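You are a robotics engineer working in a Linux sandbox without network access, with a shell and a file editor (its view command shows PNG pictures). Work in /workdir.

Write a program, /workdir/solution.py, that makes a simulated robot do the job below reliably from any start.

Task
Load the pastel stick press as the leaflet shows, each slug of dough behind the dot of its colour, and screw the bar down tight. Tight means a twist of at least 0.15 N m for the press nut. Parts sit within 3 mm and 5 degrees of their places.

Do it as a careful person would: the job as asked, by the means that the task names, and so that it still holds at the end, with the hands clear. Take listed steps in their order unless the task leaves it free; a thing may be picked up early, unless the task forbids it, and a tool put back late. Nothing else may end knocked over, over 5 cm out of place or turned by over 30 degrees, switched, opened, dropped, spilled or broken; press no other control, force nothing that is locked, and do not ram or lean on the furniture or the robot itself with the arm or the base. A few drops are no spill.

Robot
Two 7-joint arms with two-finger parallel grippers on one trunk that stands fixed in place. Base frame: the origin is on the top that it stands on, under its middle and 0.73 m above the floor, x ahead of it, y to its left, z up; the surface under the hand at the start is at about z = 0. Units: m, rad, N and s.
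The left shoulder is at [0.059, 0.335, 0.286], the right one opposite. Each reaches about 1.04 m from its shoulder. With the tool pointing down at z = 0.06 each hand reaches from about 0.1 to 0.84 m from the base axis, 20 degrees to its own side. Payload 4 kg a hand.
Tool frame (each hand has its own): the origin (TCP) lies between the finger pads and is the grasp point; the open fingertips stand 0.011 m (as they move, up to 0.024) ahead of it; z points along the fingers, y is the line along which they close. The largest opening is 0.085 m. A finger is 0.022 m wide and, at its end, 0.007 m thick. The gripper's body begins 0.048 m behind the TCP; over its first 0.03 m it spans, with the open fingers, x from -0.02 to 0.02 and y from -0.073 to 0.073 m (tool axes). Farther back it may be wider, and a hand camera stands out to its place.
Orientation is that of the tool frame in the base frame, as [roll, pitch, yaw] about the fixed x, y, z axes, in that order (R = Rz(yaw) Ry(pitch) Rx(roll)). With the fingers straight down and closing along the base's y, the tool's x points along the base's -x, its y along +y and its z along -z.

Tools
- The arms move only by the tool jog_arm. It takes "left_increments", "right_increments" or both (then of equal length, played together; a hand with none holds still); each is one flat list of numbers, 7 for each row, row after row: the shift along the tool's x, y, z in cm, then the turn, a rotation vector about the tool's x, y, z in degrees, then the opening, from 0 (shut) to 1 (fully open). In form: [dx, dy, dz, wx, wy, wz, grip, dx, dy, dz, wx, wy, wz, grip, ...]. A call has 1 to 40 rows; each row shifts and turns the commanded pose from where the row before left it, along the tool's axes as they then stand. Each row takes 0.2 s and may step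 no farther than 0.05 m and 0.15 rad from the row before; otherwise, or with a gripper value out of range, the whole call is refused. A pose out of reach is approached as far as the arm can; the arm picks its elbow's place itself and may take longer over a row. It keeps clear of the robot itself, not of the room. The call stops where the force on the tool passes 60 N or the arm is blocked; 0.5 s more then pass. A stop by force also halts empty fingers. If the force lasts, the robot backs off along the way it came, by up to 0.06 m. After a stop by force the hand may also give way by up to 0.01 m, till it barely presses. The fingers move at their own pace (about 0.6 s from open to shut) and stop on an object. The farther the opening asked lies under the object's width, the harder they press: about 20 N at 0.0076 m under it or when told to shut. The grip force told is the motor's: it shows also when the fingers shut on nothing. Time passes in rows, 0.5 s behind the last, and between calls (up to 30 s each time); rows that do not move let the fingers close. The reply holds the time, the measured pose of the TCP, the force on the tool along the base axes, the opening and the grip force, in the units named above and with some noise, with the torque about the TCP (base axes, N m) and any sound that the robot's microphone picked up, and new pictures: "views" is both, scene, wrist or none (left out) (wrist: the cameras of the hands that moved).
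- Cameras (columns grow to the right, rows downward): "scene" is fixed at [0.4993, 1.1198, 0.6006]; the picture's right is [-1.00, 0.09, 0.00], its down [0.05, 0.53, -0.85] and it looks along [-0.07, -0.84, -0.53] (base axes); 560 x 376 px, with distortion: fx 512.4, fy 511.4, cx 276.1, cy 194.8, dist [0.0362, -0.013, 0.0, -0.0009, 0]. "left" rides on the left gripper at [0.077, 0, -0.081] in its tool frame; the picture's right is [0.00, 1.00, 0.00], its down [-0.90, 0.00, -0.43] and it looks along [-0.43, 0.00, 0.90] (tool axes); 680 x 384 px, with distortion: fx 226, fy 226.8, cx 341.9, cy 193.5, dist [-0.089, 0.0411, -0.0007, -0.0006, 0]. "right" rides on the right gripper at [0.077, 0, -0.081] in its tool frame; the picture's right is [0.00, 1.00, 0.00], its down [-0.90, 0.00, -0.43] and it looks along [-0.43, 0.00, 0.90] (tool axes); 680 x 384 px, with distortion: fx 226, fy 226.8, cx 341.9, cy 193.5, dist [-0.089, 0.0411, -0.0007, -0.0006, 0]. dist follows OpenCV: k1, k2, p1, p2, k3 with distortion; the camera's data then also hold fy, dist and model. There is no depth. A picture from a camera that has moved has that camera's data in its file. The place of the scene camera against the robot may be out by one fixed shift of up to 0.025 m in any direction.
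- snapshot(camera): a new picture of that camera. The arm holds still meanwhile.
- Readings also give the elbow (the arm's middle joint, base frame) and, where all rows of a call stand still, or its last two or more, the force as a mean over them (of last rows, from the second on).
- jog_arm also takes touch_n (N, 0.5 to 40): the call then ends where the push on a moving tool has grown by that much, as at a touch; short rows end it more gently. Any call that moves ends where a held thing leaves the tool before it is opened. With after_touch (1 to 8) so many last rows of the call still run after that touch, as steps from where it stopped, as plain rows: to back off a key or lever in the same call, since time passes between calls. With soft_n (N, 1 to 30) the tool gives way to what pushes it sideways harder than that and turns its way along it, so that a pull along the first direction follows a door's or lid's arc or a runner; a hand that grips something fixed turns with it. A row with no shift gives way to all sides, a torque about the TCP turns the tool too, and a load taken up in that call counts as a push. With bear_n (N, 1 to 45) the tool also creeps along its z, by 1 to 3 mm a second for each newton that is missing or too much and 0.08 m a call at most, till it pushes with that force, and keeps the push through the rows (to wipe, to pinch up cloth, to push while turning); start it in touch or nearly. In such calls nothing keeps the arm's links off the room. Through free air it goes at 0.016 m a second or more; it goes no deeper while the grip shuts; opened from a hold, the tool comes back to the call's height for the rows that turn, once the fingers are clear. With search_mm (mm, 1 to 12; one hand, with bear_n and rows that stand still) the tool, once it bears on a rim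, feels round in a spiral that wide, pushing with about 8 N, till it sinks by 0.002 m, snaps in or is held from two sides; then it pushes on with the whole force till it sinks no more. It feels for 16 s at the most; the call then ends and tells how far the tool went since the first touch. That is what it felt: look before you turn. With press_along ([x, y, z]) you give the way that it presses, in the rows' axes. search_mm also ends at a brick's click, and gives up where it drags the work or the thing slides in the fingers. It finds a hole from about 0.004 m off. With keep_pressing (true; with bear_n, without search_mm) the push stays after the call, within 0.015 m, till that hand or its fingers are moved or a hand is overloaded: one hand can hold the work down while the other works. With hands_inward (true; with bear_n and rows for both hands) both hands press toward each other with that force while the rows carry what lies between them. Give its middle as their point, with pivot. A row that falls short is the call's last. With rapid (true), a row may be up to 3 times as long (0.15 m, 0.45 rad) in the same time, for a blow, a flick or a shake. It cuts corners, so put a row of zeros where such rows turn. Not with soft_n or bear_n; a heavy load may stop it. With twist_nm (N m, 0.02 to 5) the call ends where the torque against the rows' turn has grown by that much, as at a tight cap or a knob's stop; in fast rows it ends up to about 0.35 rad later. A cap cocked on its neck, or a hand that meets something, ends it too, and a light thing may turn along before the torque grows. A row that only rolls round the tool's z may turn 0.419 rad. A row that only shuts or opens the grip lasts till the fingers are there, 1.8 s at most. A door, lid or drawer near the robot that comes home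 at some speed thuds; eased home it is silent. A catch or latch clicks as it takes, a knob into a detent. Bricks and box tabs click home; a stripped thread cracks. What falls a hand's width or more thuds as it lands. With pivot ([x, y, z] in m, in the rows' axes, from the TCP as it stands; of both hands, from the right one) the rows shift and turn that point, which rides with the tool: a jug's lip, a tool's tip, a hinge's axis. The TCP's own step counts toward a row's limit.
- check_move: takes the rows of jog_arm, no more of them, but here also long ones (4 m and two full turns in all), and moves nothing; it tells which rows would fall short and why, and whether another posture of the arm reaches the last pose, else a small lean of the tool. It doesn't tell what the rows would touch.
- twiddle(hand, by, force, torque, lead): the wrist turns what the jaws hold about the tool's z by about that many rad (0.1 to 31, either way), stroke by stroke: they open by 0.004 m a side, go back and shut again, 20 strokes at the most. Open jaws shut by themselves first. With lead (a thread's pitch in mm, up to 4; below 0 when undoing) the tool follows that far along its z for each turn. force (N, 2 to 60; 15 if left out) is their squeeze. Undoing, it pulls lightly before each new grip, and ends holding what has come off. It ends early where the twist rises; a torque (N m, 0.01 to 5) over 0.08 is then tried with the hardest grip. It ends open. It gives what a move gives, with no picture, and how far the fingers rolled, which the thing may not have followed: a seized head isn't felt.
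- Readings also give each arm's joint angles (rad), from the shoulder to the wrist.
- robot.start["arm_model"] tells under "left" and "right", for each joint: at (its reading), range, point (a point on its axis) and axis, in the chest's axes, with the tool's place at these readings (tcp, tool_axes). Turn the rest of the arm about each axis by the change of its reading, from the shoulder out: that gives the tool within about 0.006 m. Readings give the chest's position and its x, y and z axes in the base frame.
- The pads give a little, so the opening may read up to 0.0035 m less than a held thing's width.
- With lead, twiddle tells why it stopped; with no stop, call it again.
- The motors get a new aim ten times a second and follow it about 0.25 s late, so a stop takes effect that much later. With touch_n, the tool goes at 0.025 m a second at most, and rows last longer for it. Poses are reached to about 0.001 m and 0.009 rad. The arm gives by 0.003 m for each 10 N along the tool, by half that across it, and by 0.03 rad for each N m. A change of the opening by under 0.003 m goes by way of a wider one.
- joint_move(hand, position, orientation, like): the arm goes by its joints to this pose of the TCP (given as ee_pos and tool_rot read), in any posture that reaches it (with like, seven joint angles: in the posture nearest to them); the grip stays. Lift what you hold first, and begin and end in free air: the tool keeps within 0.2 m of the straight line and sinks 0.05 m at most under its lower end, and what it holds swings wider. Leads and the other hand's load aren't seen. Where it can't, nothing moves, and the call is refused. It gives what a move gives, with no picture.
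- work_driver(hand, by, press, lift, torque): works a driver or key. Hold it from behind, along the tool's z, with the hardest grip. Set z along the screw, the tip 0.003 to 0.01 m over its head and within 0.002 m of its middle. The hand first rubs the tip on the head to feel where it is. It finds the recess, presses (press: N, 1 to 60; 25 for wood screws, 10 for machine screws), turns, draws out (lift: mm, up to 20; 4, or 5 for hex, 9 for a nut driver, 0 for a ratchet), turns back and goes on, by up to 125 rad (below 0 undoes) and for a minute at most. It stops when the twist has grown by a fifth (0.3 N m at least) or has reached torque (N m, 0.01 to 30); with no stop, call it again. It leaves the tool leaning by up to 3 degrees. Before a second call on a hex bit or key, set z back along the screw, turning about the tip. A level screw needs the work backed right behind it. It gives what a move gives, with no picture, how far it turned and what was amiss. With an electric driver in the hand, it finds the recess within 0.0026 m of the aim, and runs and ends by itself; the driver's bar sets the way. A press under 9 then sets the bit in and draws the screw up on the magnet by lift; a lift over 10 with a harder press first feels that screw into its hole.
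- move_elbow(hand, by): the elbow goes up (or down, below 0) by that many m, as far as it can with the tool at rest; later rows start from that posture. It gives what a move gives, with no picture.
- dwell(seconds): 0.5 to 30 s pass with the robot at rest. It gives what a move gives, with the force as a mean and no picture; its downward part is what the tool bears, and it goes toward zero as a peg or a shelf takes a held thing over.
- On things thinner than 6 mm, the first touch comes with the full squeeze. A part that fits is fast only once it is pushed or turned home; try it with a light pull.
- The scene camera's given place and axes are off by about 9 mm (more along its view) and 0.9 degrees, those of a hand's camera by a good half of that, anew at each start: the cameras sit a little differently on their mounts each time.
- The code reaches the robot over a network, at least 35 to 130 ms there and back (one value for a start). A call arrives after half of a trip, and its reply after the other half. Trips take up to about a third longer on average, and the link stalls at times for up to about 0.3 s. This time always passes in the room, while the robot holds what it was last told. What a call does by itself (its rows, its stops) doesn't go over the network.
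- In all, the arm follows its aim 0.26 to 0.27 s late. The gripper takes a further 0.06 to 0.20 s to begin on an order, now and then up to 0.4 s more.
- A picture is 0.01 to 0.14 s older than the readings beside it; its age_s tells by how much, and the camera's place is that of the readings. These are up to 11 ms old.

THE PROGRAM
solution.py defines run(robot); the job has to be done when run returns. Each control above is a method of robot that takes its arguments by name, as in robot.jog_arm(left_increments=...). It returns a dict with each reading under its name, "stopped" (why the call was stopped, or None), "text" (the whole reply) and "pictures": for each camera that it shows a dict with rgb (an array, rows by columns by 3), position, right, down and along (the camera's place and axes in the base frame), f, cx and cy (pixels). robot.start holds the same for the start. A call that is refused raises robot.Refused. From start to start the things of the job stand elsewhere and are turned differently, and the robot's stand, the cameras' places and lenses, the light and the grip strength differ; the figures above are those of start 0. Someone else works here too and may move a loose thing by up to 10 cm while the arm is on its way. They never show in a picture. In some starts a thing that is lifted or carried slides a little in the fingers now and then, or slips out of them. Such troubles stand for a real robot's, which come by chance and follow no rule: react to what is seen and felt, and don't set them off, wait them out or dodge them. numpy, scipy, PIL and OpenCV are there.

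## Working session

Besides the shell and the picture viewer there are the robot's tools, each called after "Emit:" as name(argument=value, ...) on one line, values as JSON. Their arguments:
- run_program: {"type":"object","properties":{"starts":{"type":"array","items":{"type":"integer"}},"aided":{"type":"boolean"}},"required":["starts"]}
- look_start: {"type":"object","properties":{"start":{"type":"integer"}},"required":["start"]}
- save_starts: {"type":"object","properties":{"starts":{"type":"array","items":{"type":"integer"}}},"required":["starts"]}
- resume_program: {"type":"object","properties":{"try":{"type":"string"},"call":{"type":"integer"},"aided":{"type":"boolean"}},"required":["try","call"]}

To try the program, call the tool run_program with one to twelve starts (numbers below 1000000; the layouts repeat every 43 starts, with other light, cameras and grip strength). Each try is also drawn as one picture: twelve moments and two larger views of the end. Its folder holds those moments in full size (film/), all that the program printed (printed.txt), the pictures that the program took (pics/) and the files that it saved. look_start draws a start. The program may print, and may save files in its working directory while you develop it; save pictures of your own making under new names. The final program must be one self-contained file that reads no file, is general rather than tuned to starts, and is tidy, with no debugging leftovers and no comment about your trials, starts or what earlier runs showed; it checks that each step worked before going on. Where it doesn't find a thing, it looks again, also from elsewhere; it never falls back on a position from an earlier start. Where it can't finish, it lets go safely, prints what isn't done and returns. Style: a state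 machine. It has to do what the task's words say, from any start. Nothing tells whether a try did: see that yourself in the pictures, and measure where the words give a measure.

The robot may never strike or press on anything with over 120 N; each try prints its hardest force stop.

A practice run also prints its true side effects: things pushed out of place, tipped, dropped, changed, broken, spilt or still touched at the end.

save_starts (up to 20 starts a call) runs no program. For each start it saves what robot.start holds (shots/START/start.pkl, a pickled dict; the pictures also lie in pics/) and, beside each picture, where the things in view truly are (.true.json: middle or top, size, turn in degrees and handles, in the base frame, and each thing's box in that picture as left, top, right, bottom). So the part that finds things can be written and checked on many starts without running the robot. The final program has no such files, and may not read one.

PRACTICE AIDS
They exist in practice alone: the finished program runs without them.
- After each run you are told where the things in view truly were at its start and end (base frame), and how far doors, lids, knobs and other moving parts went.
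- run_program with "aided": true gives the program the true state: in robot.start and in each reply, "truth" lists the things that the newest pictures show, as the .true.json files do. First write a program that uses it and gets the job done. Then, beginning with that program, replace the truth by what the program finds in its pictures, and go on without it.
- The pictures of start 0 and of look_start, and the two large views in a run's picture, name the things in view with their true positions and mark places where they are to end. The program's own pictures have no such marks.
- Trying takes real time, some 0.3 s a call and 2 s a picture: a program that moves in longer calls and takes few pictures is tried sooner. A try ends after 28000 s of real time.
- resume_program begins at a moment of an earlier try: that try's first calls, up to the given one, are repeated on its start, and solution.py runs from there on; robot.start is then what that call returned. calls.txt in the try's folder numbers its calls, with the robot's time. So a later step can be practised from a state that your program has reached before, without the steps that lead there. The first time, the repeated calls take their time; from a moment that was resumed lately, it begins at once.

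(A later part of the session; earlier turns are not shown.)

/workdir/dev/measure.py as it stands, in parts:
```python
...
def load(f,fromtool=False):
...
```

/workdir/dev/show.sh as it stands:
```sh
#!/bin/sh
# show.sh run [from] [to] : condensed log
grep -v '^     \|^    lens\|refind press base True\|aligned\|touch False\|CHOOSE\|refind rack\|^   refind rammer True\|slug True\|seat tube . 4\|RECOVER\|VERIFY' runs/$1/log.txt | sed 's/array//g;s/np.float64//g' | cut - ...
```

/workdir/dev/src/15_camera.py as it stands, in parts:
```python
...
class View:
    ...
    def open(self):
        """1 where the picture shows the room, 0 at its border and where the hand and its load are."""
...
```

Emit:
run_program(starts=[24,36,1,5,25,29,30,31], aided=true)

```text
start 24: the program ran to its end; ended at 1095 s after 393 calls; force stops 0; side effects: none; picture: runs/024_start24/film.png
truly, at the start (base frame, m): press base middle [0.278, 0.442, 0.067], turned -128.0 degrees; mould tube middle [0.765, 0.56, 0.03], turned -92.0 degrees; pastel dough slug middle [0.661, 0.581, 0.024], turned -142.0 degrees; rammer middle [0.495, 0.35, 0.022], turned 59.0 degrees; mould tube middle [0.534, 0.684, 0.03], turned 26.0 degrees; pastel dough slug middle [0.571, 0.569, 0.024], turned -142.0 degrees; rammer middle [0.424, 0.461, 0.022], turned -51.0 degrees; mould tube middle [0.788, 0.489, 0.03], turned -92.0 degrees; pastel dough slug middle [0.612, 0.601, 0.024], turned -142.0 degrees; rammer middle [0.465, 0.409, 0.022], turned 38.0 degrees; mould tube middle [0.692, 0.361, 0.03], turned 150.0 degrees; pastel dough slug middle [0.653, 0.633, 0.024], turned -142.0 degrees; rammer middle [0.412, 0.012, 0.022], turned 10.0 degrees; mould tube middle [0.427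, 0.389, 0.03], turned 49.0 degrees; pastel dough slug middle [0.619, 0.549, 0.024], turned -142.0 degrees; rammer middle [0.463, 0.104, 0.022], turned 111.0 degrees
truly, at the end (base frame, m): press base middle [0.278, 0.442, 0.067], turned -128.0 degrees; mould tube middle [0.254, 0.413, 0.046], turned 157.0 degrees; pastel dough slug middle [0.324, 0.503, 0.042], turned -138.0 degrees; rammer middle [0.325, 0.503, 0.084], turned 81.0 degrees; mould tube middle [0.324, 0.503, 0.046], turned -87.0 degrees; pastel dough slug middle [0.301, 0.472, 0.042], turned -147.0 degrees; rammer middle [0.301, 0.472, 0.084], turned -44.0 degrees; mould tube middle [0.231, 0.382, 0.046], turned 157.0 degrees; pastel dough slug middle [0.278, 0.442, 0.042], turned -145.0 degrees; rammer middle [0.277, 0.443, 0.084], turned 44.0 degrees; mould tube middle [0.278, 0.443, 0.046], turned 158.0 degrees; pastel dough slug middle [0.254, 0.413, 0.042], turned 156.0 degrees; rammer middle [0.231, 0.382, 0.084], turned 2.0 degrees; mould tube middle [0.301, 0.472, 0.046], turned 56.0 degrees; pastel dough slug middle [0.231, 0.382, 0.042], turned -162.0 degrees; rammer middle [0.254, 0.412, 0.084], turned 119.0 degrees
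screw: there is no room to turn the nut
screw: nut 2 is not on its post
inspect: the right hand has no clear way
inspect: the right hand has no clear way
inspect: the right hand has no clear way
inspect: the right hand has no clear way
inspect: the right hand has no clear way
inspect: the right hand has no clear way
inspect: the right hand has no clear way
inspect: the right hand has no clear way
inspect: the right hand has no clear way
inspect: the right hand has no clear way
inspect: the right hand has no clear way
inspect: the right hand has no clear way
inspect: the right hand has no clear way
Not done: nut 2, tightening the nuts

start 36: the program ran to its end; ended at 758 s after 309 calls; force stops 0; side effects: none; picture: runs/024_start36/film.png
truly, at the start (base frame, m): press base middle [0.644, -0.357, 0.067], turned 47.0 degrees; mould tube middle [0.741, -0.375, 0.03], turned -101.0 degrees; pastel dough slug middle [0.65, -0.6, 0.024], turned 138.0 degrees; rammer middle [0.212, -0.363, 0.022], turned -61.0 degrees; mould tube middle [0.529, -0.488, 0.03], turned 66.0 degrees; pastel dough slug middle [0.623, -0.513, 0.024], turned 138.0 degrees; rammer middle [0.131, -0.385, 0.022], turned -6.0 degrees; mould tube middle [0.676, -0.488, 0.03], turned 47.0 degrees; pastel dough slug middle [0.662, -0.548, 0.024], turned 138.0 degrees; rammer middle [0.179, -0.164, 0.022], turned -1.0 degrees; mould tube middle [0.391, -0.311, 0.03], turned -49.0 degrees; pastel dough slug middle [0.7, -0.583, 0.024], turned 138.0 degrees; rammer middle [0.531, -0.208, 0.022], turned -96.0 degrees; mould tube middle [0.512, -0.754, 0.03], turned 7.0 degrees; pastel dough slug middle [0.611, -0.565, 0.024], turned 138.0 degrees; rammer middle [0.261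, -0.121, 0.022], turned -5.0 degrees
truly, at the end (base frame, m): press base middle [0.644, -0.357, 0.067], turned 47.0 degrees; mould tube middle [0.592, -0.412, 0.046], turned -101.0 degrees; pastel dough slug middle [0.592, -0.412, 0.042], turned 144.0 degrees; rammer middle [0.671, -0.328, 0.084], turned 1.0 degrees; mould tube middle [0.696, -0.301, 0.046], turned 24.0 degrees; pastel dough slug middle [0.618, -0.384, 0.042], turned 143.0 degrees; rammer middle [0.131, -0.385, 0.022], turned -6.0 degrees; mould tube middle [0.618, -0.384, 0.046], turned 50.0 degrees; pastel dough slug middle [0.644, -0.357, 0.042], turned 143.0 degrees; rammer middle [0.643, -0.357, 0.084], turned -14.0 degrees; mould tube middle [0.67, -0.329, 0.046], turned -48.0 degrees; pastel dough slug middle [0.67, -0.329, 0.042], turned 141.0 degrees; rammer middle [0.592, -0.411, 0.084], turned -93.0 degrees; mould tube middle [0.644, -0.356, 0.046], turned 24.0 degrees; pastel dough slug middle [0.697, -0.301, 0.042], turned 160.0 degrees; rammer middle [0.618, -0.385, 0.084], turned -3.0 degrees
pick: the left hand has no clear way
locate: the left hand has no clear way
locate: the left hand has no clear way
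locate: the left hand has no clear way
locate: the left hand has no clear way
locate: the left hand has no clear way
locate: the left hand has no clear way
locate: the left hand has no clear way
locate: the left hand has no clear way
locate: the left hand has no clear way
locate: the left hand has no clear way
locate: the left hand has no clear way
locate: the left hand has no clear way
locate: the left hand has no clear way
locate: the left hand has no clear way
Not done: rammer 5, bar, nut 1, nut 2, tightening the nuts

start 1: the program ran to its end; ended at 1431 s after 476 calls; force stops 0; side effects: none; picture: runs/024_start1/film.png
truly, at the start (base frame, m): press base middle [0.315, 0.406, 0.067], turned -48.0 degrees; mould tube middle [0.681, 0.356, 0.03], turned 138.0 degrees; pastel dough slug middle [0.583, 0.486, 0.024], turned -139.0 degrees; rammer middle [0.239, 0.19, 0.022], turned -133.0 degrees; mould tube middle [0.719, 0.383, 0.03], turned -69.0 degrees; pastel dough slug middle [0.493, 0.47, 0.024], turned -139.0 degrees; rammer middle [0.395, 0.097, 0.022], turned -162.0 degrees; mould tube middle [0.437, 0.66, 0.03], turned 152.0 degrees; pastel dough slug middle [0.533, 0.504, 0.024], turned -139.0 degrees; rammer middle [0.175, 0.168, 0.022], turned 45.0 degrees; mould tube middle [0.633, 0.292, 0.03], turned 153.0 degrees; pastel dough slug middle [0.572, 0.538, 0.024], turned -139.0 degrees; rammer middle [0.34, 0.239, 0.022], turned 87.0 degrees; mould tube middle [0.452, 0.412, 0.03], turned 116.0 degrees; pastel dough slug middle [0.543, 0.452, 0.024], turned -139.0 degrees; rammer middle [0.187, 0.389, 0.022], turned 14.0 degrees
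truly, at the end (base frame, m): press base middle [0.315, 0.406, 0.067], turned -48.0 degrees; mould tube middle [0.341, 0.377, 0.046], turned -164.0 degrees; pastel dough slug middle [0.265, 0.461, 0.042], turned -145.0 degrees; rammer middle [0.315, 0.406, 0.084], turned -135.0 degrees; mould tube middle [0.366, 0.35, 0.046], turned -71.0 degrees; pastel dough slug middle [0.29, 0.433, 0.042], turned -146.0 degrees; rammer middle [0.29, 0.434, 0.084], turned -165.0 degrees; mould tube middle [0.264, 0.462, 0.046], turned 134.0 degrees; pastel dough slug middle [0.315, 0.405, 0.042], turned -146.0 degrees; rammer middle [0.366, 0.35, 0.084], turned 57.0 degrees; mould tube middle [0.315, 0.406, 0.046], turned 164.0 degrees; pastel dough slug middle [0.34, 0.378, 0.042], turned -146.0 degrees; rammer middle [0.264, 0.462, 0.084], turned 85.0 degrees; mould tube middle [0.29, 0.434, 0.046], turned 112.0 degrees; pastel dough slug middle [0.367, 0.35, 0.042], turned -146.0 degrees; rammer middle [0.341, 0.377, 0.084], turned -18.0 degrees
search: no rammer is in view and in reach
The press is loaded and both nuts are tight.

start 5: the program ran to its end; ended at 1526 s after 533 calls; force stops 0; side effects: none; picture: runs/024_start5/film.png
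truly, at the start (base frame, m): press base middle [0.693, -0.428, 0.067], turned -141.0 degrees; mould tube middle [0.598, -0.79, 0.03], turned -18.0 degrees; pastel dough slug middle [0.714, -0.666, 0.024], turned 132.0 degrees; rammer middle [0.205, -0.369, 0.022], turned -49.0 degrees; mould tube middle [0.532, -0.404, 0.03], turned 120.0 degrees; pastel dough slug middle [0.696, -0.577, 0.024], turned 132.0 degrees; rammer middle [0.283, -0.186, 0.022], turned 30.0 degrees; mould tube middle [0.553, -0.757, 0.03], turned 129.0 degrees; pastel dough slug middle [0.731, -0.616, 0.024], turned 132.0 degrees; rammer middle [0.215, -0.264, 0.022], turned 66.0 degrees; mould tube middle [0.602, -0.698, 0.034], turned 135.0 degrees; pastel dough slug middle [0.766, -0.655, 0.024], turned 132.0 degrees; rammer middle [0.582, -0.261, 0.022], turned -38.0 degrees; mould tube middle [0.776, -0.491, 0.03], turned -90.0 degrees; pastel dough slug middle [0.679, -0.627, 0.024], turned 132.0 degrees; rammer middle [0.239, -0.524, 0.022], turned 60.0 degrees
truly, at the end (base frame, m): press base middle [0.693, -0.428, 0.067], turned -141.0 degrees; mould tube middle [0.634, -0.476, 0.046], turned -53.0 degrees; pastel dough slug middle [0.753, -0.381, 0.042], turned 179.0 degrees; rammer middle [0.634, -0.476, 0.084], turned 5.0 degrees; mould tube middle [0.723, -0.404, 0.046], turned 112.0 degrees; pastel dough slug middle [0.723, -0.404, 0.042], turned 123.0 degrees; rammer middle [0.723, -0.404, 0.084], turned 24.0 degrees; mould tube middle [0.664, -0.452, 0.046], turned 138.0 degrees; pastel dough slug middle [0.693, -0.428, 0.042], turned 151.0 degrees; rammer middle [0.664, -0.452, 0.084], turned -105.0 degrees; mould tube middle [0.693, -0.428, 0.046], turned 145.0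 degrees; pastel dough slug middle [0.663, -0.452, 0.042], turned -178.0 degrees; rammer middle [0.752, -0.38, 0.084], turned -9.0 degrees; mould tube middle [0.752, -0.38, 0.046], turned -77.0 degrees; pastel dough slug middle [0.635, -0.475, 0.042], turned 122.0 degrees; rammer middle [0.693, -0.428, 0.084], turned 144.0 degrees
insert: the nut has left the fingers
The press is loaded and both nuts are tight.

start 25: the program ran to its end; ended at 1732 s after 567 calls; force stops 0; side effects: none; picture: runs/024_start25/film.png
truly, at the start (base frame, m): press base middle [0.385, 0.342, 0.067], turned -134.0 degrees; mould tube middle [0.318, 0.429, 0.03], turned -134.0 degrees; pastel dough slug middle [0.586, 0.504, 0.024], turned -135.0 degrees; rammer middle [0.29, 0.482, 0.022], turned -74.0 degrees; mould tube middle [0.672, 0.339, 0.03], turned -44.0 degrees; pastel dough slug middle [0.499, 0.481, 0.024], turned -135.0 degrees; rammer middle [0.207, -0.013, 0.022], turned 75.0 degrees; mould tube middle [0.761, 0.423, 0.03], turned 139.0 degrees; pastel dough slug middle [0.535, 0.518, 0.024], turned -135.0 degrees; rammer middle [0.222, 0.216, 0.022], turned -80.0 degrees; mould tube middle [0.728, 0.393, 0.03], turned 130.0 degrees; pastel dough slug middle [0.572, 0.555, 0.024], turned -135.0 degrees; rammer middle [0.105, 0.202, 0.022], turned 60.0 degrees; mould tube middle [0.467, 0.599, 0.03], turned -65.0 degrees; pastel dough slug middle [0.55, 0.467, 0.024], turned -135.0 degrees; rammer middle [0.216, 0.057, 0.01], turned -22.0 degrees
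truly, at the end (base frame, m): press base middle [0.385, 0.342, 0.067], turned -134.0 degrees; pastel dough slug middle [0.438, 0.397, 0.042], turned -137.0 degrees; rammer middle [0.358, 0.315, 0.084], turned -76.0 degrees; mould tube middle [0.385, 0.342, 0.046], turned -43.0 degrees; rammer middle [0.437, 0.396, 0.084], turned 76.0 degrees; mould tube middle [0.333, 0.287, 0.046], turned 50.0 degrees; rammer middle [0.411, 0.369, 0.084], turned -4.0 degrees; mould tube middle [0.412, 0.369, 0.046], turned 129.0 degrees; pastel dough slug middle [0.359, 0.314, 0.042], turned -132.0 degrees; rammer middle [0.385, 0.341, 0.084], turned -178.0 degrees; mould tube middle [0.437, 0.396, 0.046], turned -155.0 degrees; rammer middle [0.333, 0.288, 0.084], turned 29.0 degrees; yoke plate middle [0.386, 0.342, 0.051], turned -134.0 degrees; pressure bar middle [0.385, 0.342, 0.113], turned -134.0 degrees; press nut middle [0.308, 0.261, 0.127], turned -57.0 degrees; press nut middle [0.463, 0.423, 0.127], turned 146.0 degrees
insert: the rammer has left the fingers
set_down: the left hand has no clear way
set_down: the left hand has no clear way
set_down: the left hand has no clear way
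insert: the bar has left the fingers
The press is loaded and both nuts are tight.

start 29: the program ran to its end; ended at 779 s after 288 calls; force stops 6, the hardest at 74 N; side effects: none; picture: runs/024_start29/film.png
truly, at the start (base frame, m): press base middle [0.463, 0.477, 0.067], turned -135.0 degrees; mould tube middle [0.534, 0.722, 0.03], turned 22.0 degrees; pastel dough slug middle [0.663, 0.647, 0.024], turned -129.0 degrees; rammer middle [0.319, 0.089, 0.022], turned -158.0 degrees; mould tube middle [0.805, 0.499, 0.03], turned -58.0 degrees; pastel dough slug middle [0.578, 0.615, 0.024], turned -129.0 degrees; rammer middle [0.449, 0.222, 0.022], turned -68.0 degrees; mould tube middle [0.477, 0.812, 0.03], turned -5.0 degrees; pastel dough slug middle [0.611, 0.655, 0.024], turned -129.0 degrees; rammer middle [0.24, 0.51, 0.022], turned 70.0 degrees; mould tube middle [0.796, 0.549, 0.03], turned 53.0 degrees; pastel dough slug middle [0.643, 0.696, 0.024], turned -129.0 degrees; rammer middle [0.306, 0.37, 0.022], turned 145.0 degrees; mould tube middle [0.466, 0.652, 0.03], turned 21.0 degrees; pastel dough slug middle [0.631, 0.606, 0.024], turned -129.0 degrees; rammer middle [0.453, 0.575, 0.022], turned 21.0 degrees
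truly, at the end (base frame, m): press base middle [0.463, 0.477, 0.067], turned -135.0 degrees; rammer middle [0.319, 0.089, 0.022], turned -158.0 degrees; rammer middle [0.517, 0.531, 0.084], turned -68.0 degrees; rammer middle [0.24, 0.51, 0.022], turned 70.0 degrees; rammer middle [0.306, 0.37, 0.022], turned 145.0 degrees; mould tube middle [0.49, 0.504, 0.046], turned 21.0 degrees; rammer middle [0.453, 0.575, 0.022], turned 21.0 degrees; yoke plate middle [0.463, 0.477, 0.051], turned 45.0 degrees; pressure bar middle [0.563, 0.359, 0.007], turned -134.0 degrees; press nut middle [0.421, 0.106, 0.007], turned -125.0 degrees; press nut middle [0.208, 0.285, 0.007], turned -2.0 degrees; stick press leaflet middle [0.728, 0.271, 0.133], turned -152.0 degrees; tube holder middle [0.7, 0.566, 0.007], turned -135.0 degrees
locate: the left arm stopped: stopped in row 5 (left hand): the force on the tool passed its limit at 69 N (the readings are from after the stop); the commanded pose is now the measured one
locate: the left arm stopped: stopped in row 6 (left hand): the held thing left the tool; the commanded pose is now the measured one
locate: the left arm stopped: stopped in row 3 (left hand): the held thing left the tool; the commanded pose is now the measured one
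locate: the left arm stopped: stopped in row 5 (left hand): the held thing left the tool; the commanded pose is now the measured one
locate: the left arm stopped: stopped in row 9 (left hand): the arm was blocked (hand on something outside); the commanded pose is now the measured one
locate: the left arm stopped: stopped in row 5 (left hand): the force on the tool passed its limit at 72 N (the readings are from after the stop); the commanded pose is now the measured one
locate: the left arm stopped: stopped in row 8 (left hand): the force on the tool passed its limit at 61 N (the readings are from after the stop); the commanded pose is now the measured one
locate: the left arm stopped: stopped in row 10 (left hand): the arm was blocked; the commanded pose is now the measured one
locate: the left arm stopped: stopped in row 12 (left hand): the arm was blocked; the commanded pose is now the measured one
locate: the left arm stopped: stopped in row 6 (left hand): the force on the tool passed its limit at 74 N (the readings are from after the stop); the commanded pose is now the measured one
locate: the left arm stopped: stopped in row 12 (left hand): the arm was blocked; the commanded pose is now the measured one
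locate: the left arm stopped: stopped in row 6 (left hand): the force on the tool passed its limit at 68 N (the readings are from after the stop); the commanded pose is now the measured one
locate: the left arm stopped: stopped in row 12 (left hand): the arm was blocked; the commanded pose is now the measured one
locate: the left arm stopped: stopped in row 6 (left hand): the force on the tool passed its limit at 72 N (the readings are from after the stop); the commanded pose is now the measured one
locate: the left arm stopped: stopped in row 12 (left hand): the arm was blocked; the commanded pose is now the measured one
Not done: rammer 2, rammer 3, rammer 4, rammer 5, bar, nut 1, nut 2, tightening the nuts

start 30: the program ran to its end; ended at 1525 s after 512 calls; force stops 0; side effects: none; picture: runs/024_start30/film.png
truly, at the start (base frame, m): press base middle [0.477, -0.392, 0.067], turned 135.0 degrees; mould tube middle [0.593, -0.706, 0.03], turned 107.0 degrees; pastel dough slug middle [0.659, -0.563, 0.024], turned 126.0 degrees; rammer middle [0.166, -0.206, 0.022], turned -106.0 degrees; mould tube middle [0.439, -0.648, 0.03], turned -105.0 degrees; pastel dough slug middle [0.651, -0.473, 0.024], turned 126.0 degrees; rammer middle [0.429, -0.129, 0.022], turned -160.0 degrees; mould tube middle [0.585, -0.319, 0.03], turned 88.0 degrees; pastel dough slug middle [0.681, -0.515, 0.024], turned 126.0 degrees; rammer middle [0.347, -0.116, 0.022], turned 10.0 degrees; mould tube middle [0.708, -0.316, 0.03], turned -94.0 degrees; pastel dough slug middle [0.711, -0.557, 0.024], turned 126.0 degrees; rammer middle [0.4, -0.193, 0.022], turned -133.0 degrees; mould tube middle [0.49, -0.681, 0.03], turned 18.0 degrees; pastel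 dough slug middle [0.629, -0.521, 0.024], turned 126.0 degrees; rammer middle [0.471, -0.225, 0.022], turned -2.0 degrees
truly, at the end (base frame, m): press base middle [0.478, -0.392, 0.067], turned 135.0 degrees; mould tube middle [0.424, -0.339, 0.046], turned 109.0 degrees; pastel dough slug middle [0.532, -0.446, 0.042], turned 109.0 degrees; rammer middle [0.424, -0.338, 0.084], turned 164.0 degrees; mould tube middle [0.531, -0.446, 0.046], turned -2.0 degrees; pastel dough slug middle [0.505, -0.419, 0.042], turned 111.0 degrees; rammer middle [0.478, -0.393, 0.084], turned -160.0 degrees; mould tube middle [0.478, -0.392, 0.046], turned 88.0 degrees; pastel dough slug middle [0.477, -0.392, 0.042], turned 113.0 degrees; rammer middle [0.452, -0.366, 0.084], turned 10.0 degrees; mould tube middle [0.505, -0.419, 0.046], turned -94.0 degrees; pastel dough slug middle [0.451, -0.365, 0.042], turned 111.0 degrees; rammer middle [0.505, -0.419, 0.084], turned -133.0 degrees; mould tube middle [0.451, -0.365, 0.046], turned 19.0 degrees; pastel dough slug middle [0.424, -0.339, 0.042], turned 110.0 degrees; rammer middle [0.531, -0.446, 0.084], turned -1.0 degrees
screw: nut 2 has not come down
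The press is loaded and both nuts are tight.

start 31: the program ran to its end; ended at 1489 s after 482 calls; force stops 0; side effects: none; picture: runs/024_start31/film.png
truly, at the start (base frame, m): press base middle [0.256, 0.537, 0.067], turned -39.0 degrees; mould tube middle [0.697, 0.497, 0.03], turned -77.0 degrees; pastel dough slug middle [0.557, 0.66, 0.024], turned -121.0 degrees; rammer middle [0.396, 0.238, 0.022], turned 54.0 degrees; mould tube middle [0.725, 0.454, 0.03], turned -137.0 degrees; pastel dough slug middle [0.478, 0.616, 0.024], turned -121.0 degrees; rammer middle [0.195, 0.174, 0.022], turned 69.0 degrees; mould tube middle [0.36, 0.682, 0.03], turned 150.0 degrees; pastel dough slug middle [0.504, 0.661, 0.024], turned -121.0 degrees; rammer middle [0.215, 0.405, 0.022], turned -176.0 degrees; mould tube middle [0.424, 0.454, 0.03], turned 70.0 degrees; pastel dough slug middle [0.531, 0.706, 0.024], turned -121.0 degrees; rammer middle [0.128, 0.254, 0.022], turned 19.0 degrees; mould tube middle [0.437, 0.573, 0.03], turned 116.0 degrees; pastel dough slug middle [0.531, 0.615, 0.024], turned -121.0 degrees; rammer middle [0.362, 0.183, 0.022], turned 135.0 degrees
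truly, at the end (base frame, m): press base middle [0.256, 0.537, 0.067], turned -39.0 degrees; mould tube middle [0.285, 0.514, 0.046], turned -70.0 degrees; pastel dough slug middle [0.197, 0.584, 0.042], turned -115.0 degrees; rammer middle [0.197, 0.584, 0.084], turned 74.0 degrees; mould tube middle [0.315, 0.49, 0.046], turned -131.0 degrees; pastel dough slug middle [0.226, 0.561, 0.042], turned -110.0 degrees; rammer middle [0.256, 0.537, 0.084], turned 91.0 degrees; mould tube middle [0.197, 0.585, 0.046], turned 113.0 degrees; pastel dough slug middle [0.257, 0.537, 0.042], turned -110.0 degrees; rammer middle [0.285, 0.514, 0.084], turned 146.0 degrees; mould tube middle [0.256, 0.537, 0.046], turned 76.0 degrees; pastel dough slug middle [0.285, 0.513, 0.042], turned -114.0 degrees; rammer middle [0.315, 0.49, 0.084], turned 26.0 degrees; mould tube middle [0.226, 0.561, 0.046], turned 121.0 degrees; pastel dough slug middle [0.315, 0.489, 0.042], turned -114.0 degrees; rammer middle [0.227, 0.561, 0.084], turned 172.0 degrees
insert: the bar has left the fingers
The press is loaded and both nuts are tight.
```

```bash
cd /workdir; sh dev/show.sh 024_start29 | grep -n "rammer 2" | head -3; grep -n "LOCATE rammer 2" -B12 -A25 runs/024_start29/log.txt | head -70 | cut -c1-260
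```

```text
89:[231 583s r826] LOCATE rammer 2
91:!!! [234] locate rammer 2: the left arm stopped: stopped in row 5 (left hand): the force on the tool passed its limit at 69 N (the readings are from after the stop); the commanded pose is no
93:[235 598s r849] LOCATE rammer 2
221-[216 555s r787] PICK rammer 1
222-   touch False [-0.6  0.  -0.1] foot None F [0.7, 0.1, -0.5]
223-   held gap 21.6 [ 0.4 -0.  51.2] err[ 0.5 -0.6  0.1]
224-[221 564s r798] INSERT rammer 1
225-   refind press base True [463.3 477.1  67. ] 0.67 err[0.3 0.1 0. ]
226-   touch False [0.6 0.2 0.3] foot 80.3 F [0.6, 1.0, -0.3]
227-   aligned 226 [-0.3  0.5  0.3] aim [ 0.4 -0.6 -0.1] err[ 0.5 -0.5  0.3]
228-   touch False [0.1 0.3 1.8] foot 61.7 F [0.1, -1.0, 3.3]
229-[229 577s r815] VERIFY rammer 1
230-   refind press base True [463.9 476.3  67. ] 0.67 err[ 0.9 -0.7  0. ]
231-   seat rammer 1 2 0.45 False
232-[231 583s r822] CHOOSE 
233:[231 583s r826] LOCATE rammer 2
234-  [234 jog_arm] ['stops so far: 1, the hardest at 69 N', 'stopped in row 5 (left hand): the force on the tool passed its limit at 69 N (the readings are from after the stop); the commanded pose is now the measured one']
235-!!! [234] locate rammer 2: the left arm stopped: stopped in row 5 (left hand): the force on the tool passed its limit at 69 N (the readings are from after the stop); the commanded pose is now the measured one
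236-[234 596s r841] RECOVER rammer 2
237-  [235 jog_arm] ['stops so far: 1, the hardest at 69 N']
238-[235 598s r843] CHOOSE 
239:[235 598s r849] LOCATE rammer 2
240-  [236 jog_arm] ['stops so far: 1, the hardest at 69 N']
241-  [237 joint_move] ['stops so far: 1, the hardest at 69 N']
242-  [238 jog_arm] ['stops so far: 1, the hardest at 69 N']
243-  [239 jog_arm] ['stops so far: 1, the hardest at 69 N', 'stopped in row 6 (left hand): the held thing left the tool; the commanded pose is now the measured one']
244-!!! [239] locate rammer 2: the left arm stopped: stopped in row 6 (left hand): the held thing left the tool; the commanded pose is now the measured one
245-[239 612s r865] RECOVER rammer 2
246-  [240 jog_arm] ['stops so far: 1, the hardest at 69 N']
247-[240 614s r867] CHOOSE 
248:[240 614s r872] LOCATE rammer 2
249-  [241 jog_arm] ['stops so far: 1, the hardest at 69 N']
250-  [242 joint_move] ['stops so far: 1, the hardest at 69 N']
251-  [243 jog_arm] ['stops so far: 1, the hardest at 69 N']
252-  [244 jog_arm] ['stops so far: 1, the hardest at 69 N', 'stopped in row 3 (left hand): the held thing left the tool; the commanded pose is now the measured one']
253-!!! [244] locate rammer 2: the left arm stopped: stopped in row 3 (left hand): the held thing left the tool; the commanded pose is now the measured one
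254-[244 626s r886] RECOVER rammer 2
255-[244 626s r886] CHOOSE 
256:[244 626s r893] LOCATE rammer 2
257-  [245 jog_arm] ['stops so far: 1, the hardest at 69 N', 'stopped in row 3 (left hand): the held thing left the tool; the commanded pose is now the measured one']
258-  [246 joint_move] ['stops so far: 1, the hardest at 69 N']
259-  [247 jog_arm] ['stops so far: 1, the hardest at 69 N']
260-  [248 jog_arm] ['stops so far: 1, the hardest at 69 N', 'stopped in row 5 (left hand): the held thing left the tool; the commanded pose is now the measured one']
261-!!! [248] locate rammer 2: the left arm stopped: stopped in row 5 (left hand): the held thing left the tool; the commanded pose is now the measured one
262-[248 638s r909] RECOVER rammer 2
263-  [249 jog_arm] ['stops so far: 1, the hardest at 69 N']
264-[249 640s r911] CHOOSE 
265:[249 640s r916] LOCATE rammer 2
266-  [250 jog_arm] ['stops so far: 1, the hardest at 69 N']
267-  [251 joint_move] ['stops so far: 1, the hardest at 69 N']
268-  [252 jog_arm] ['stops so far: 2, the hardest at 69 N', 'stopped in row 9 (left hand): the arm was blocked (hand on something outside); the commanded pose is now the measured one']
269-!!! [252] locate rammer 2: the left arm stopped: stopped in row 9 (left hand): the arm was blocked (hand on something outside); the commanded pose is now the measured one
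270-[252 652s r930] RECOVER rammer 2
271-[252 652s r930] CHOOSE 
272:[252 652s r936] LOCATE rammer 2
273-  [253 jog_arm] ['stops so far: 2, the hardest at 69 N', 'stopped in row 1 (left hand): the held thing left the tool; the commanded pose is now the measured one']
274-  [254 joint_move] ['stops so far: 2, the hardest at 69 N']
275-  [255 jog_arm] ['stops so far: 3, the hardest at 72 N', 'stopped in row 5 (left hand): the force on the tool passed its limit at 72 N (the readings are from after the stop); the commanded pose is now the measured one']
276-!!! [255] locate rammer 2: the left arm stopped: stopped in row 5 (left hand): the force on the tool passed its limit at 72 N (the readings are from after the stop); the commanded pose is now the measured one
277-[255 662s r948] RECOVER rammer 2
278-[255 662s r948] CHOOSE 
279:[255 662s r953] LOCATE rammer 2
280-  [256 jog_arm] ['stops so far: 3, the hardest at 72 N', 'stopped in row 2 (left hand): the held thing left the tool; the commanded pose is now the measured one']
281-  [257 joint_move] ['stops so far: 3, the hardest at 72 N']
282-  [258 jog_arm] ['stops so far: 4, the hardest at 72 N', 'stopped in row 8 (left hand): the force on the tool passed its limit at 61 N (the readings are from after the stop); the commanded pose is now the measured one']
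283-!!! [258] locate rammer 2: the left arm stopped: stopped in row 8 (left hand): the force on the tool passed its limit at 61 N (the readings are from after the stop); the commanded pose is now the measured one
284-[258 672s r966] RECOVER rammer 2
285-[258 672s r966] CHOOSE 
286:[258 672s r972] LOCATE rammer 2
287-  [259 jog_arm] ['stops so far: 5, the hardest at 72 N', 'stopped in row 10 (left hand): the arm was blocked; the commanded pose is now the measured one']
288-!!! [259] locate rammer 2: the left arm stopped: stopped in row 10 (left hand): the arm was blocked; the commanded pose is now the measured one
289-[259 681s r983] RECOVER rammer 2
290-[259 681s r983] CHOOSE 
```

View /workdir/runs/024_start29/film.png

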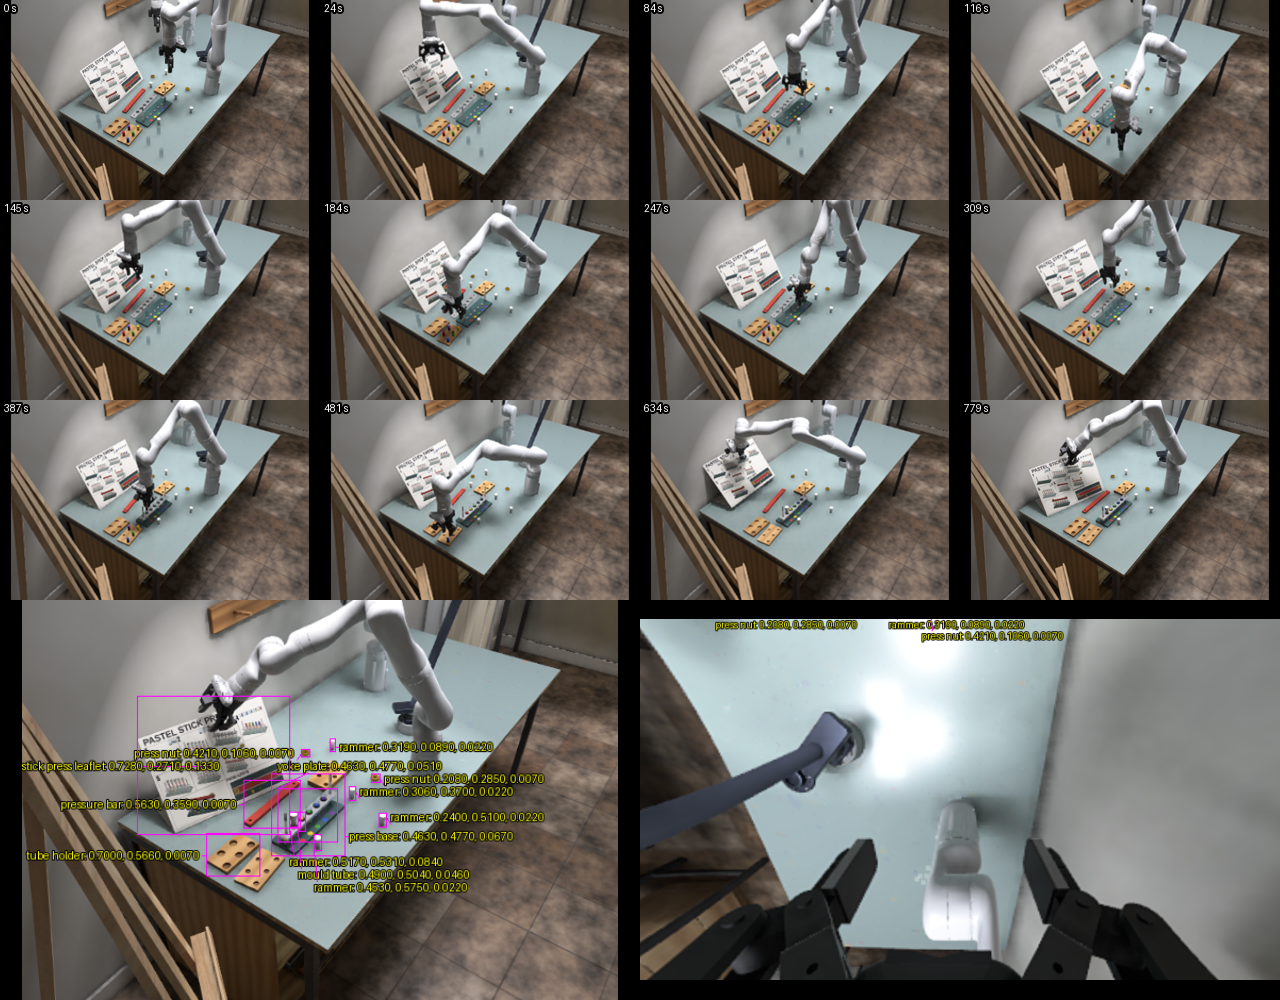

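```bash
cd /workdir; cat dev/data.py | head -70; cat > dev/calls.py <<'E'
import sys,pickle,glob,numpy as np
np.set_printoptions(suppress=True,linewidth=220,precision=2)
def recs(run):
    for f in sorted(glob.glob(f'runs/{run}/rec*.pkl'),key=lambda f:(len(f),f)):
        f=open(f,'rb')
        while True:
            try: yield pickle.load(f)
            except Exception: break
if __name__=='__main__':
    lo,hi=int(sys.argv[2]),int(sys.argv[3])
    for i,(n,kw,r) in enumerate(recs(sys.argv[1])):
        if i>hi: break
        if i<lo: continue
        h=kw.get('hand') or ('left' if 'left_increments' in kw else 'right')
        inc=kw.get(h+'_increments')
        if not isinstance(r,dict): print(i,n,'REFUSED',r[:150]);continue
        if h+'_ee_pos' not in r: print(i,n,r['text'][:100]);continue
        print(i,n[:5],h[0],len(inc)//7 if inc else '',[k for k in kw if k.endswith('_n')],(1000*np.array(r[h+'_ee_pos'])).round(),'rot',np.degrees(r[h+'_tool_rot']).round(),'j',np.array(r[h+'_joint angles']),'el',(1000*np.array(r[h+'_elbow'])).round(),'gap',round(1000*r[h+'_finger_gap']),'F',np.round(r[h+'_force']),(r['stopped'] or '')[:70],[v[:50] for k,v in r.items() if 'reach' in k] or '')
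E
python3 dev/calls.py 024_start29 226 246; grep -n "^     " runs/024_start29/log.txt | head -30
```

```text
from lib import *
SETS=[f'013_start{s}' for s in(2,3,11,13,16,36)]+[f'017_start{s}' for s in(44,50,61,63,25,82,24,48,58,75,78,43)]
class D:
    def __init__(s,name):
        s.name=name;s.lenses={};s.all=[];log=open(f'/workdir/runs/{name}/log.txt').read().split('\n')
        nb,np_=[int([l for l in log if l.startswith(k)][0].split()[-1]) for k in('# base views','# parts')]
        for i,(n,kw,r) in enumerate(records(name)):
            if i==0:
                s.start=r;s.T=r['truth'];b=[t for t in s.T if 'base' in t['name']][0];s.B=level_pose(*(1000*vec(*b['centre'][:2])),0,b['yaw']*DEG);s.arm='left' if s.B.at[1]>0 else 'right'
            for c,v in zip(r['pictures'],views_of(r,s.lenses)): v.n=i;v.cam=c;v.truth=r.get('truth');s.all.append(v)
        s.first=[v for v in s.all if v.n==0];m=[v for v in s.all if v.cam==s.arm and v.n]
        s.survey=[v for v in m if v.n<=nb][:12];s.base=[v for v in m if nb<v.n<=np_];s.close=[v for v in m if v.n>np_]
    def true(s,k,T=None): return np.array([t['centre'] for t in T or s.T if k in t['name']])*1000

def DC(n):
    d=D(n);e,at,ax=pickle.load(open('/workdir/tmp/cal.pkl','rb'))[n];d.lenses[d.arm].error=e;d.B=Pose(at,ax);return d
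def rgb(M):
    g=M[...,0]-(M[...,1]+M[...,2])/3;return 150*np.exp(np.dstack([g+M[...,1],g,g+M[...,2]]).clip(-9,3))
ALL=[BASE,PLATE,BAR,LEAFLET,*RACKS,TUBE,RAMMER,NUT,*SLUGS]
def world(n):
    T,ax,lo,hi=pickle.load(open(f'/workdir/tmp/w_{n}.pkl','rb'));b=Bench([vec(59,335,286),vec(59,-335,286)]);b.frame=Pose(vec(0,0,0),ax);b.low,b.high=lo,hi
    b.things=[Thing(ALL[i],Pose(at,a),s) for i,at,a,s in T];return b
def overlay(v,things,scale=1,col=(255,0,255)):
    im=cv2.resize(v.rgb,None,fx=scale,fy=scale,interpolation=cv2.INTER_CUBIC)
    for t in things:
        e=visible_edges(t,v,things)
        for p in (v.pixels(t.pose.outer(e[:,:3]))+.5)*scale-.5:
            x,y=np.rint(p).astype(int);im[y,x]=col
    return im
def crop(v,things,c,r=40,scale=3):
    im=cv2.copyMakeBorder(overlay(v,things,scale),*[r*scale]*4,0);x,y=np.rint(np.clip(v.pixels(c),0,v.rgb.shape[1::-1])*scale).astype(int);return im[y:y+2*r*scale,x:x+2*r*scale]
class Run:
    def __init__(s,name):
        s.name=name;s.R=list(records(name));s.S=[];f=open(f'/workdir/runs/{name}/snap.pkl','rb')
        while True:
            try: s.S.append(pickle.load(f))
            except Exception: break
    def view(s,n,arm,lens,load=None):
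        r=s.R[n][2];v=View(decode(r['pictures'][arm]),lens,tool_of(r,arm),1000*r[arm+'_finger_gap'],load);v.n=n;v.truth=r.get('truth');return v
    def scenes(s,*tags,lo=0,hi=1e9):
        import types
        mk=lambda t:t and Thing(ALL[t[0]],Pose(t[1],t[2]),t[3])
        for d in s.S:
            if d['tag'] not in tags or not d['views'] or not lo<=d['views'][-1][0]<=min(hi,len(s.R)-1): continue
            o=types.SimpleNamespace(**d);o.lens=Lens(d['lens']);o.views=[s.view(n,o.arm,o.lens,mk(l)) for n,l in d['views']]
            b=o.bench=Bench([vec(59,335,286),vec(59,-335,286)]);b.frame=Pose(vec(0,0,0),o.outline[0]);b.low,b.high=o.outline[1:];b.things=[mk(t) for t in d['things']]
            b.seated={i:t for i,(t,x) in enumerate(zip(b.things,o.seated)) if x}
            o.part=b.things[o.index] if o.index is not None else mk(o.part);o.load=mk(o.load);o.n=o.views[-1].n
            yield o
def terr(v,shape,mid):
    T=[1000*vec(*t['centre']) for t in v.truth or [] if shape.name.split()[-1] in t['name']]
    return mid-min(T,key=lambda t:norm(t-mid)) if T else np.full(3,np.nan)
def job_of(n):
    class L: pass
    st=next(records(n))[2];st['pictures']={c:decode(p) for c,p in st['pictures'].items()};R=L();R.start=st;job=Job(R);b=world(n);job.bench=job.planner.bench=b
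    job.arms.sort(key=lambda a:norm(a.shoulder-b.base.middle));job.arms[1].aim=job.arms[1].home;return job
def job_at(R,o):
    """a Job in the state of scene o of Run R"""
    class L: pass
    st=dict(R.R[0][2]);st['pictures']={c:decode(p) for c,p in st['pictures'].items()};r=L();r.start=st;job=Job(r);b=o.bench;job.bench=job.planner.bench=b
    b.seated={min((s for s in STEPS if s.shape is t.shape),key=lambda s:abs(s.x-b.base.pose.inner(t.middle)[0])):t for t in b.seated.values()}
    job.arms.sort(key=lambda a:norm(a.shoulder-b.base.middle));job.link.readings.update(R.R[o.n][2])
    for a in job.arms: a.aim=a.pose;a.opening=a.gap
    job.arm=[a for a in job.arms if a.name==o.arm][0];job.step=next((s for s in STEPS if s.name==o.step),None);job.centre=np.mean([t.middle for t in b.every(*RACKS)],0);return job
226 jog_a l 1 [] [516. 531. 132.] rot [-180.    0.   45.] j [-0.39  0.62  0.05  1.58 -0.03  0.94 -0.35] el [289. 427. 624.] gap 22 F [-0.  1. -0.]  
227 jog_a l 8 ['touch_n', 'soft_n'] [517. 531. 113.] rot [-180.    0.   45.] j [-0.39  0.65  0.05  1.6  -0.04  0.89 -0.34] el [294. 431. 623.] gap 22 F [ 0. -1.  3.]  
228 jog_a l 2 [] [517. 531. 111.] rot [-180.    0.   45.] j [-0.39  0.65  0.05  1.6  -0.04  0.89 -0.34] el [293. 431. 620.] gap 31 F [0. 0. 0.]  
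229 jog_a l 5 [] [517. 530. 142.] rot [-180.    0.   45.] j [-0.38  0.61  0.05  1.57 -0.03  0.96 -0.35] el [280. 425. 627.] gap 31 F [ 1.  1. -0.]  
230 jog_a l 10 [] [555. 425. 120.] rot [-180.    0.   45.] j [-0.16  0.65  0.05  1.57 -0.04  0.92 -0.56] el [310. 378. 620.] gap 60 F [-1.  0. -0.]  
231 jog_a l 12 [] [412. 569. 119.] rot [-180.    0.   45.] j [-0.56  0.51  0.06  1.86 -0.04  0.78 -0.14] el [232. 445. 650.] gap 60 F [ 0. -0. -0.]  
232 jog_a l 19 [] [701. 240. 111.] rot [144.   8.  21.] j [-0.31  1.   -0.36  1.14 -0.4   1.02 -0.07] el [395. 447. 515.] gap 61 F [-1.  2.  4.]  
233 jog_a l 9 [] [773. 252. 134.] rot [145.  -6.  30.] j [-0.25  0.94 -0.3   1.18 -0.41  0.73 -0.13] el [388. 420. 536.] gap 62 F [-2.  2. -0.]  
234 jog_a l 11 [] [758. 218. 141.] rot [152.  -2.  25.] j [-0.13  0.95 -0.26  1.03 -0.27  0.95 -0.29] el [399. 381. 529.] gap 59 F [-6.  0.  4.] stopped in row 5 (left hand): the force on the tool passed its limit a 
235 jog_a l 5 [] [760. 220. 196.] rot [152.  -2.  25.] j [-0.13  0.9  -0.25  0.95 -0.26  1.07 -0.32] el [386. 380. 547.] gap 60 F [-1.  2.  0.]  
236 jog_a l 5 [] [760. 220. 257.] rot [152.  -2.  25.] j [-0.12  0.87 -0.24  0.81 -0.26  1.23 -0.38] el [376. 373. 559.] gap 60 F [-0. -0. -0.]  
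237 joint l  [] [758. 218. 260.] rot [152.  -2.  25.] j [-0.21  0.91 -0.57  0.8   0.05  1.23 -0.53] el [382. 408. 543.] gap 60 F [-0. -1.  1.]  
238 jog_a l 10 [] [768. 126. 231.] rot [147.   7.  23.] j [-0.09  1.07 -0.59  0.6  -0.04  1.32 -0.58] el [428. 370. 489.] gap 64 F [-18.  30.  23.]  
239 jog_a l 11 [] [771. 192. 165.] rot [142.  -2.  27.] j [-0.32  1.01 -0.67  1.07 -0.03  0.82 -0.41] el [395. 448. 509.] gap 66 F [-4.  3.  5.] stopped in row 6 (left hand): the held thing left the tool; the comman 
240 jog_a l 4 [] [770. 191. 198.] rot [142.  -2.  27.] j [-0.31  0.97 -0.66  1.03 -0.04  0.89 -0.44] el [386. 439. 526.] gap 61 F [-0.  2.  1.]  
241 jog_a l 5 [] [772. 190. 257.] rot [143.  -2.  26.] j [-0.29  0.92 -0.65  0.92 -0.05  1.03 -0.48] el [379. 432. 545.] gap 61 F [-0. -0.  0.]  
242 joint l  [] [771. 193. 260.] rot [143.  -2.  26.] j [-0.29  0.92 -0.65  0.92 -0.05  1.04 -0.48] el [374. 429. 544.] gap 61 F [-0. -0.  0.]  
243 jog_a l 10 [] [770. 132. 225.] rot [146.   7.  23.] j [-0.11  1.07 -0.59  0.62 -0.04  1.29 -0.57] el [427. 377. 490.] gap 67 F [-16.  33.  17.]  
244 jog_a l 11 [] [767. 133. 221.] rot [146.   6.  24.] j [-0.13  1.04 -0.59  0.71 -0.05  1.22 -0.56] el [419. 383. 502.] gap 65 F [-5.  3.  2.] stopped in row 3 (left hand): the held thing left the tool; the comman 
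245 jog_a l 4 [] [769. 132. 244.] rot [146.   5.  24.] j [-0.12  1.03 -0.58  0.67 -0.06  1.25 -0.57] el [414. 379. 506.] gap 62 F [-2.  1.  4.] stopped in row 3 (left hand): the held thing left the tool; the comman 
246 joint l  [] [769. 133. 244.] rot [145.   5.  24.] j [-0.12  1.02 -0.59  0.68 -0.06  1.25 -0.57] el [416. 379. 508.] gap 61 F [-1.  3.  1.]  
3:     press base [462.9 477.1  67. ] 0.46  err[-0.1  0.1  0. ]
4:     rack [360.6 254.1  10. ] 0.65  
5:     rack [700.4 566.    6. ] 0.62  
6:     rack [628.6 641.5   6. ] 0.48  
7:     bar [575.2 346.5   7. ] 0.7  
8:     guide plate [516.5 405.3   5. ] 0.67  
9:     red slug [663.1 647.5  24. ] 0.67  err[ 0.1  0.5 -0. ]
10:     yellow slug [578.5 615.3  24. ] 0.67  err[ 0.5  0.3 -0. ]
11:     green slug [610.8 656.1  24. ] 0.62  err[-0.2  1.1 -0. ]
12:     blue slug [643.2 696.4  24. ] 0.66  err[ 0.2  0.4 -0. ]
13:     purple slug [630.7 607.1  24. ] 0.61  err[-0.3  1.1 -0. ]
14:     nut [207.3 284.7   7. ] 0.74  
15:     nut [422.2 108.1   7. ] 0.63  
16:     rammer [449.4 221.3  22. ] 0.61  err[ 0.4 -0.7 -0. ]
17:     rammer [506.2 117.7  26.7] 0.56 [-0.2  0.  -1. ] err[  57.2 -104.3    4.7]
18:     rammer [768.5 155.7  16.9] 0.44 [0.4 0.7 0.6] err[319.5 -66.3  -5.1]
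19:     rammer [703.6 362.3  12.9] 0.44 [ 0.8  0.6 -0.1] err[254.6 140.3  -9.1]
20:     rammer [719.3 383.   22.5] 0.44 [-0.8 -0.6  0. ] err[270.3 161.    0.5]
21:     tube [465.2 651.6  30. ] 0.84  err[-0.8 -0.4 -0. ]
22:     tube [805.2 499.6  30. ] 0.83  err[ 0.2  0.6 -0. ]
23:     tube [476.7 811.9  30. ] 0.78  err[-0.3 -0.1 -0. ]
24:     tube [533.6 722.3  30. ] 0.75  err[-0.4  0.3 -0. ]
25:     tube [796.1 548.9  30. ] 0.72  err[ 0.1 -0.1 -0. ]
```

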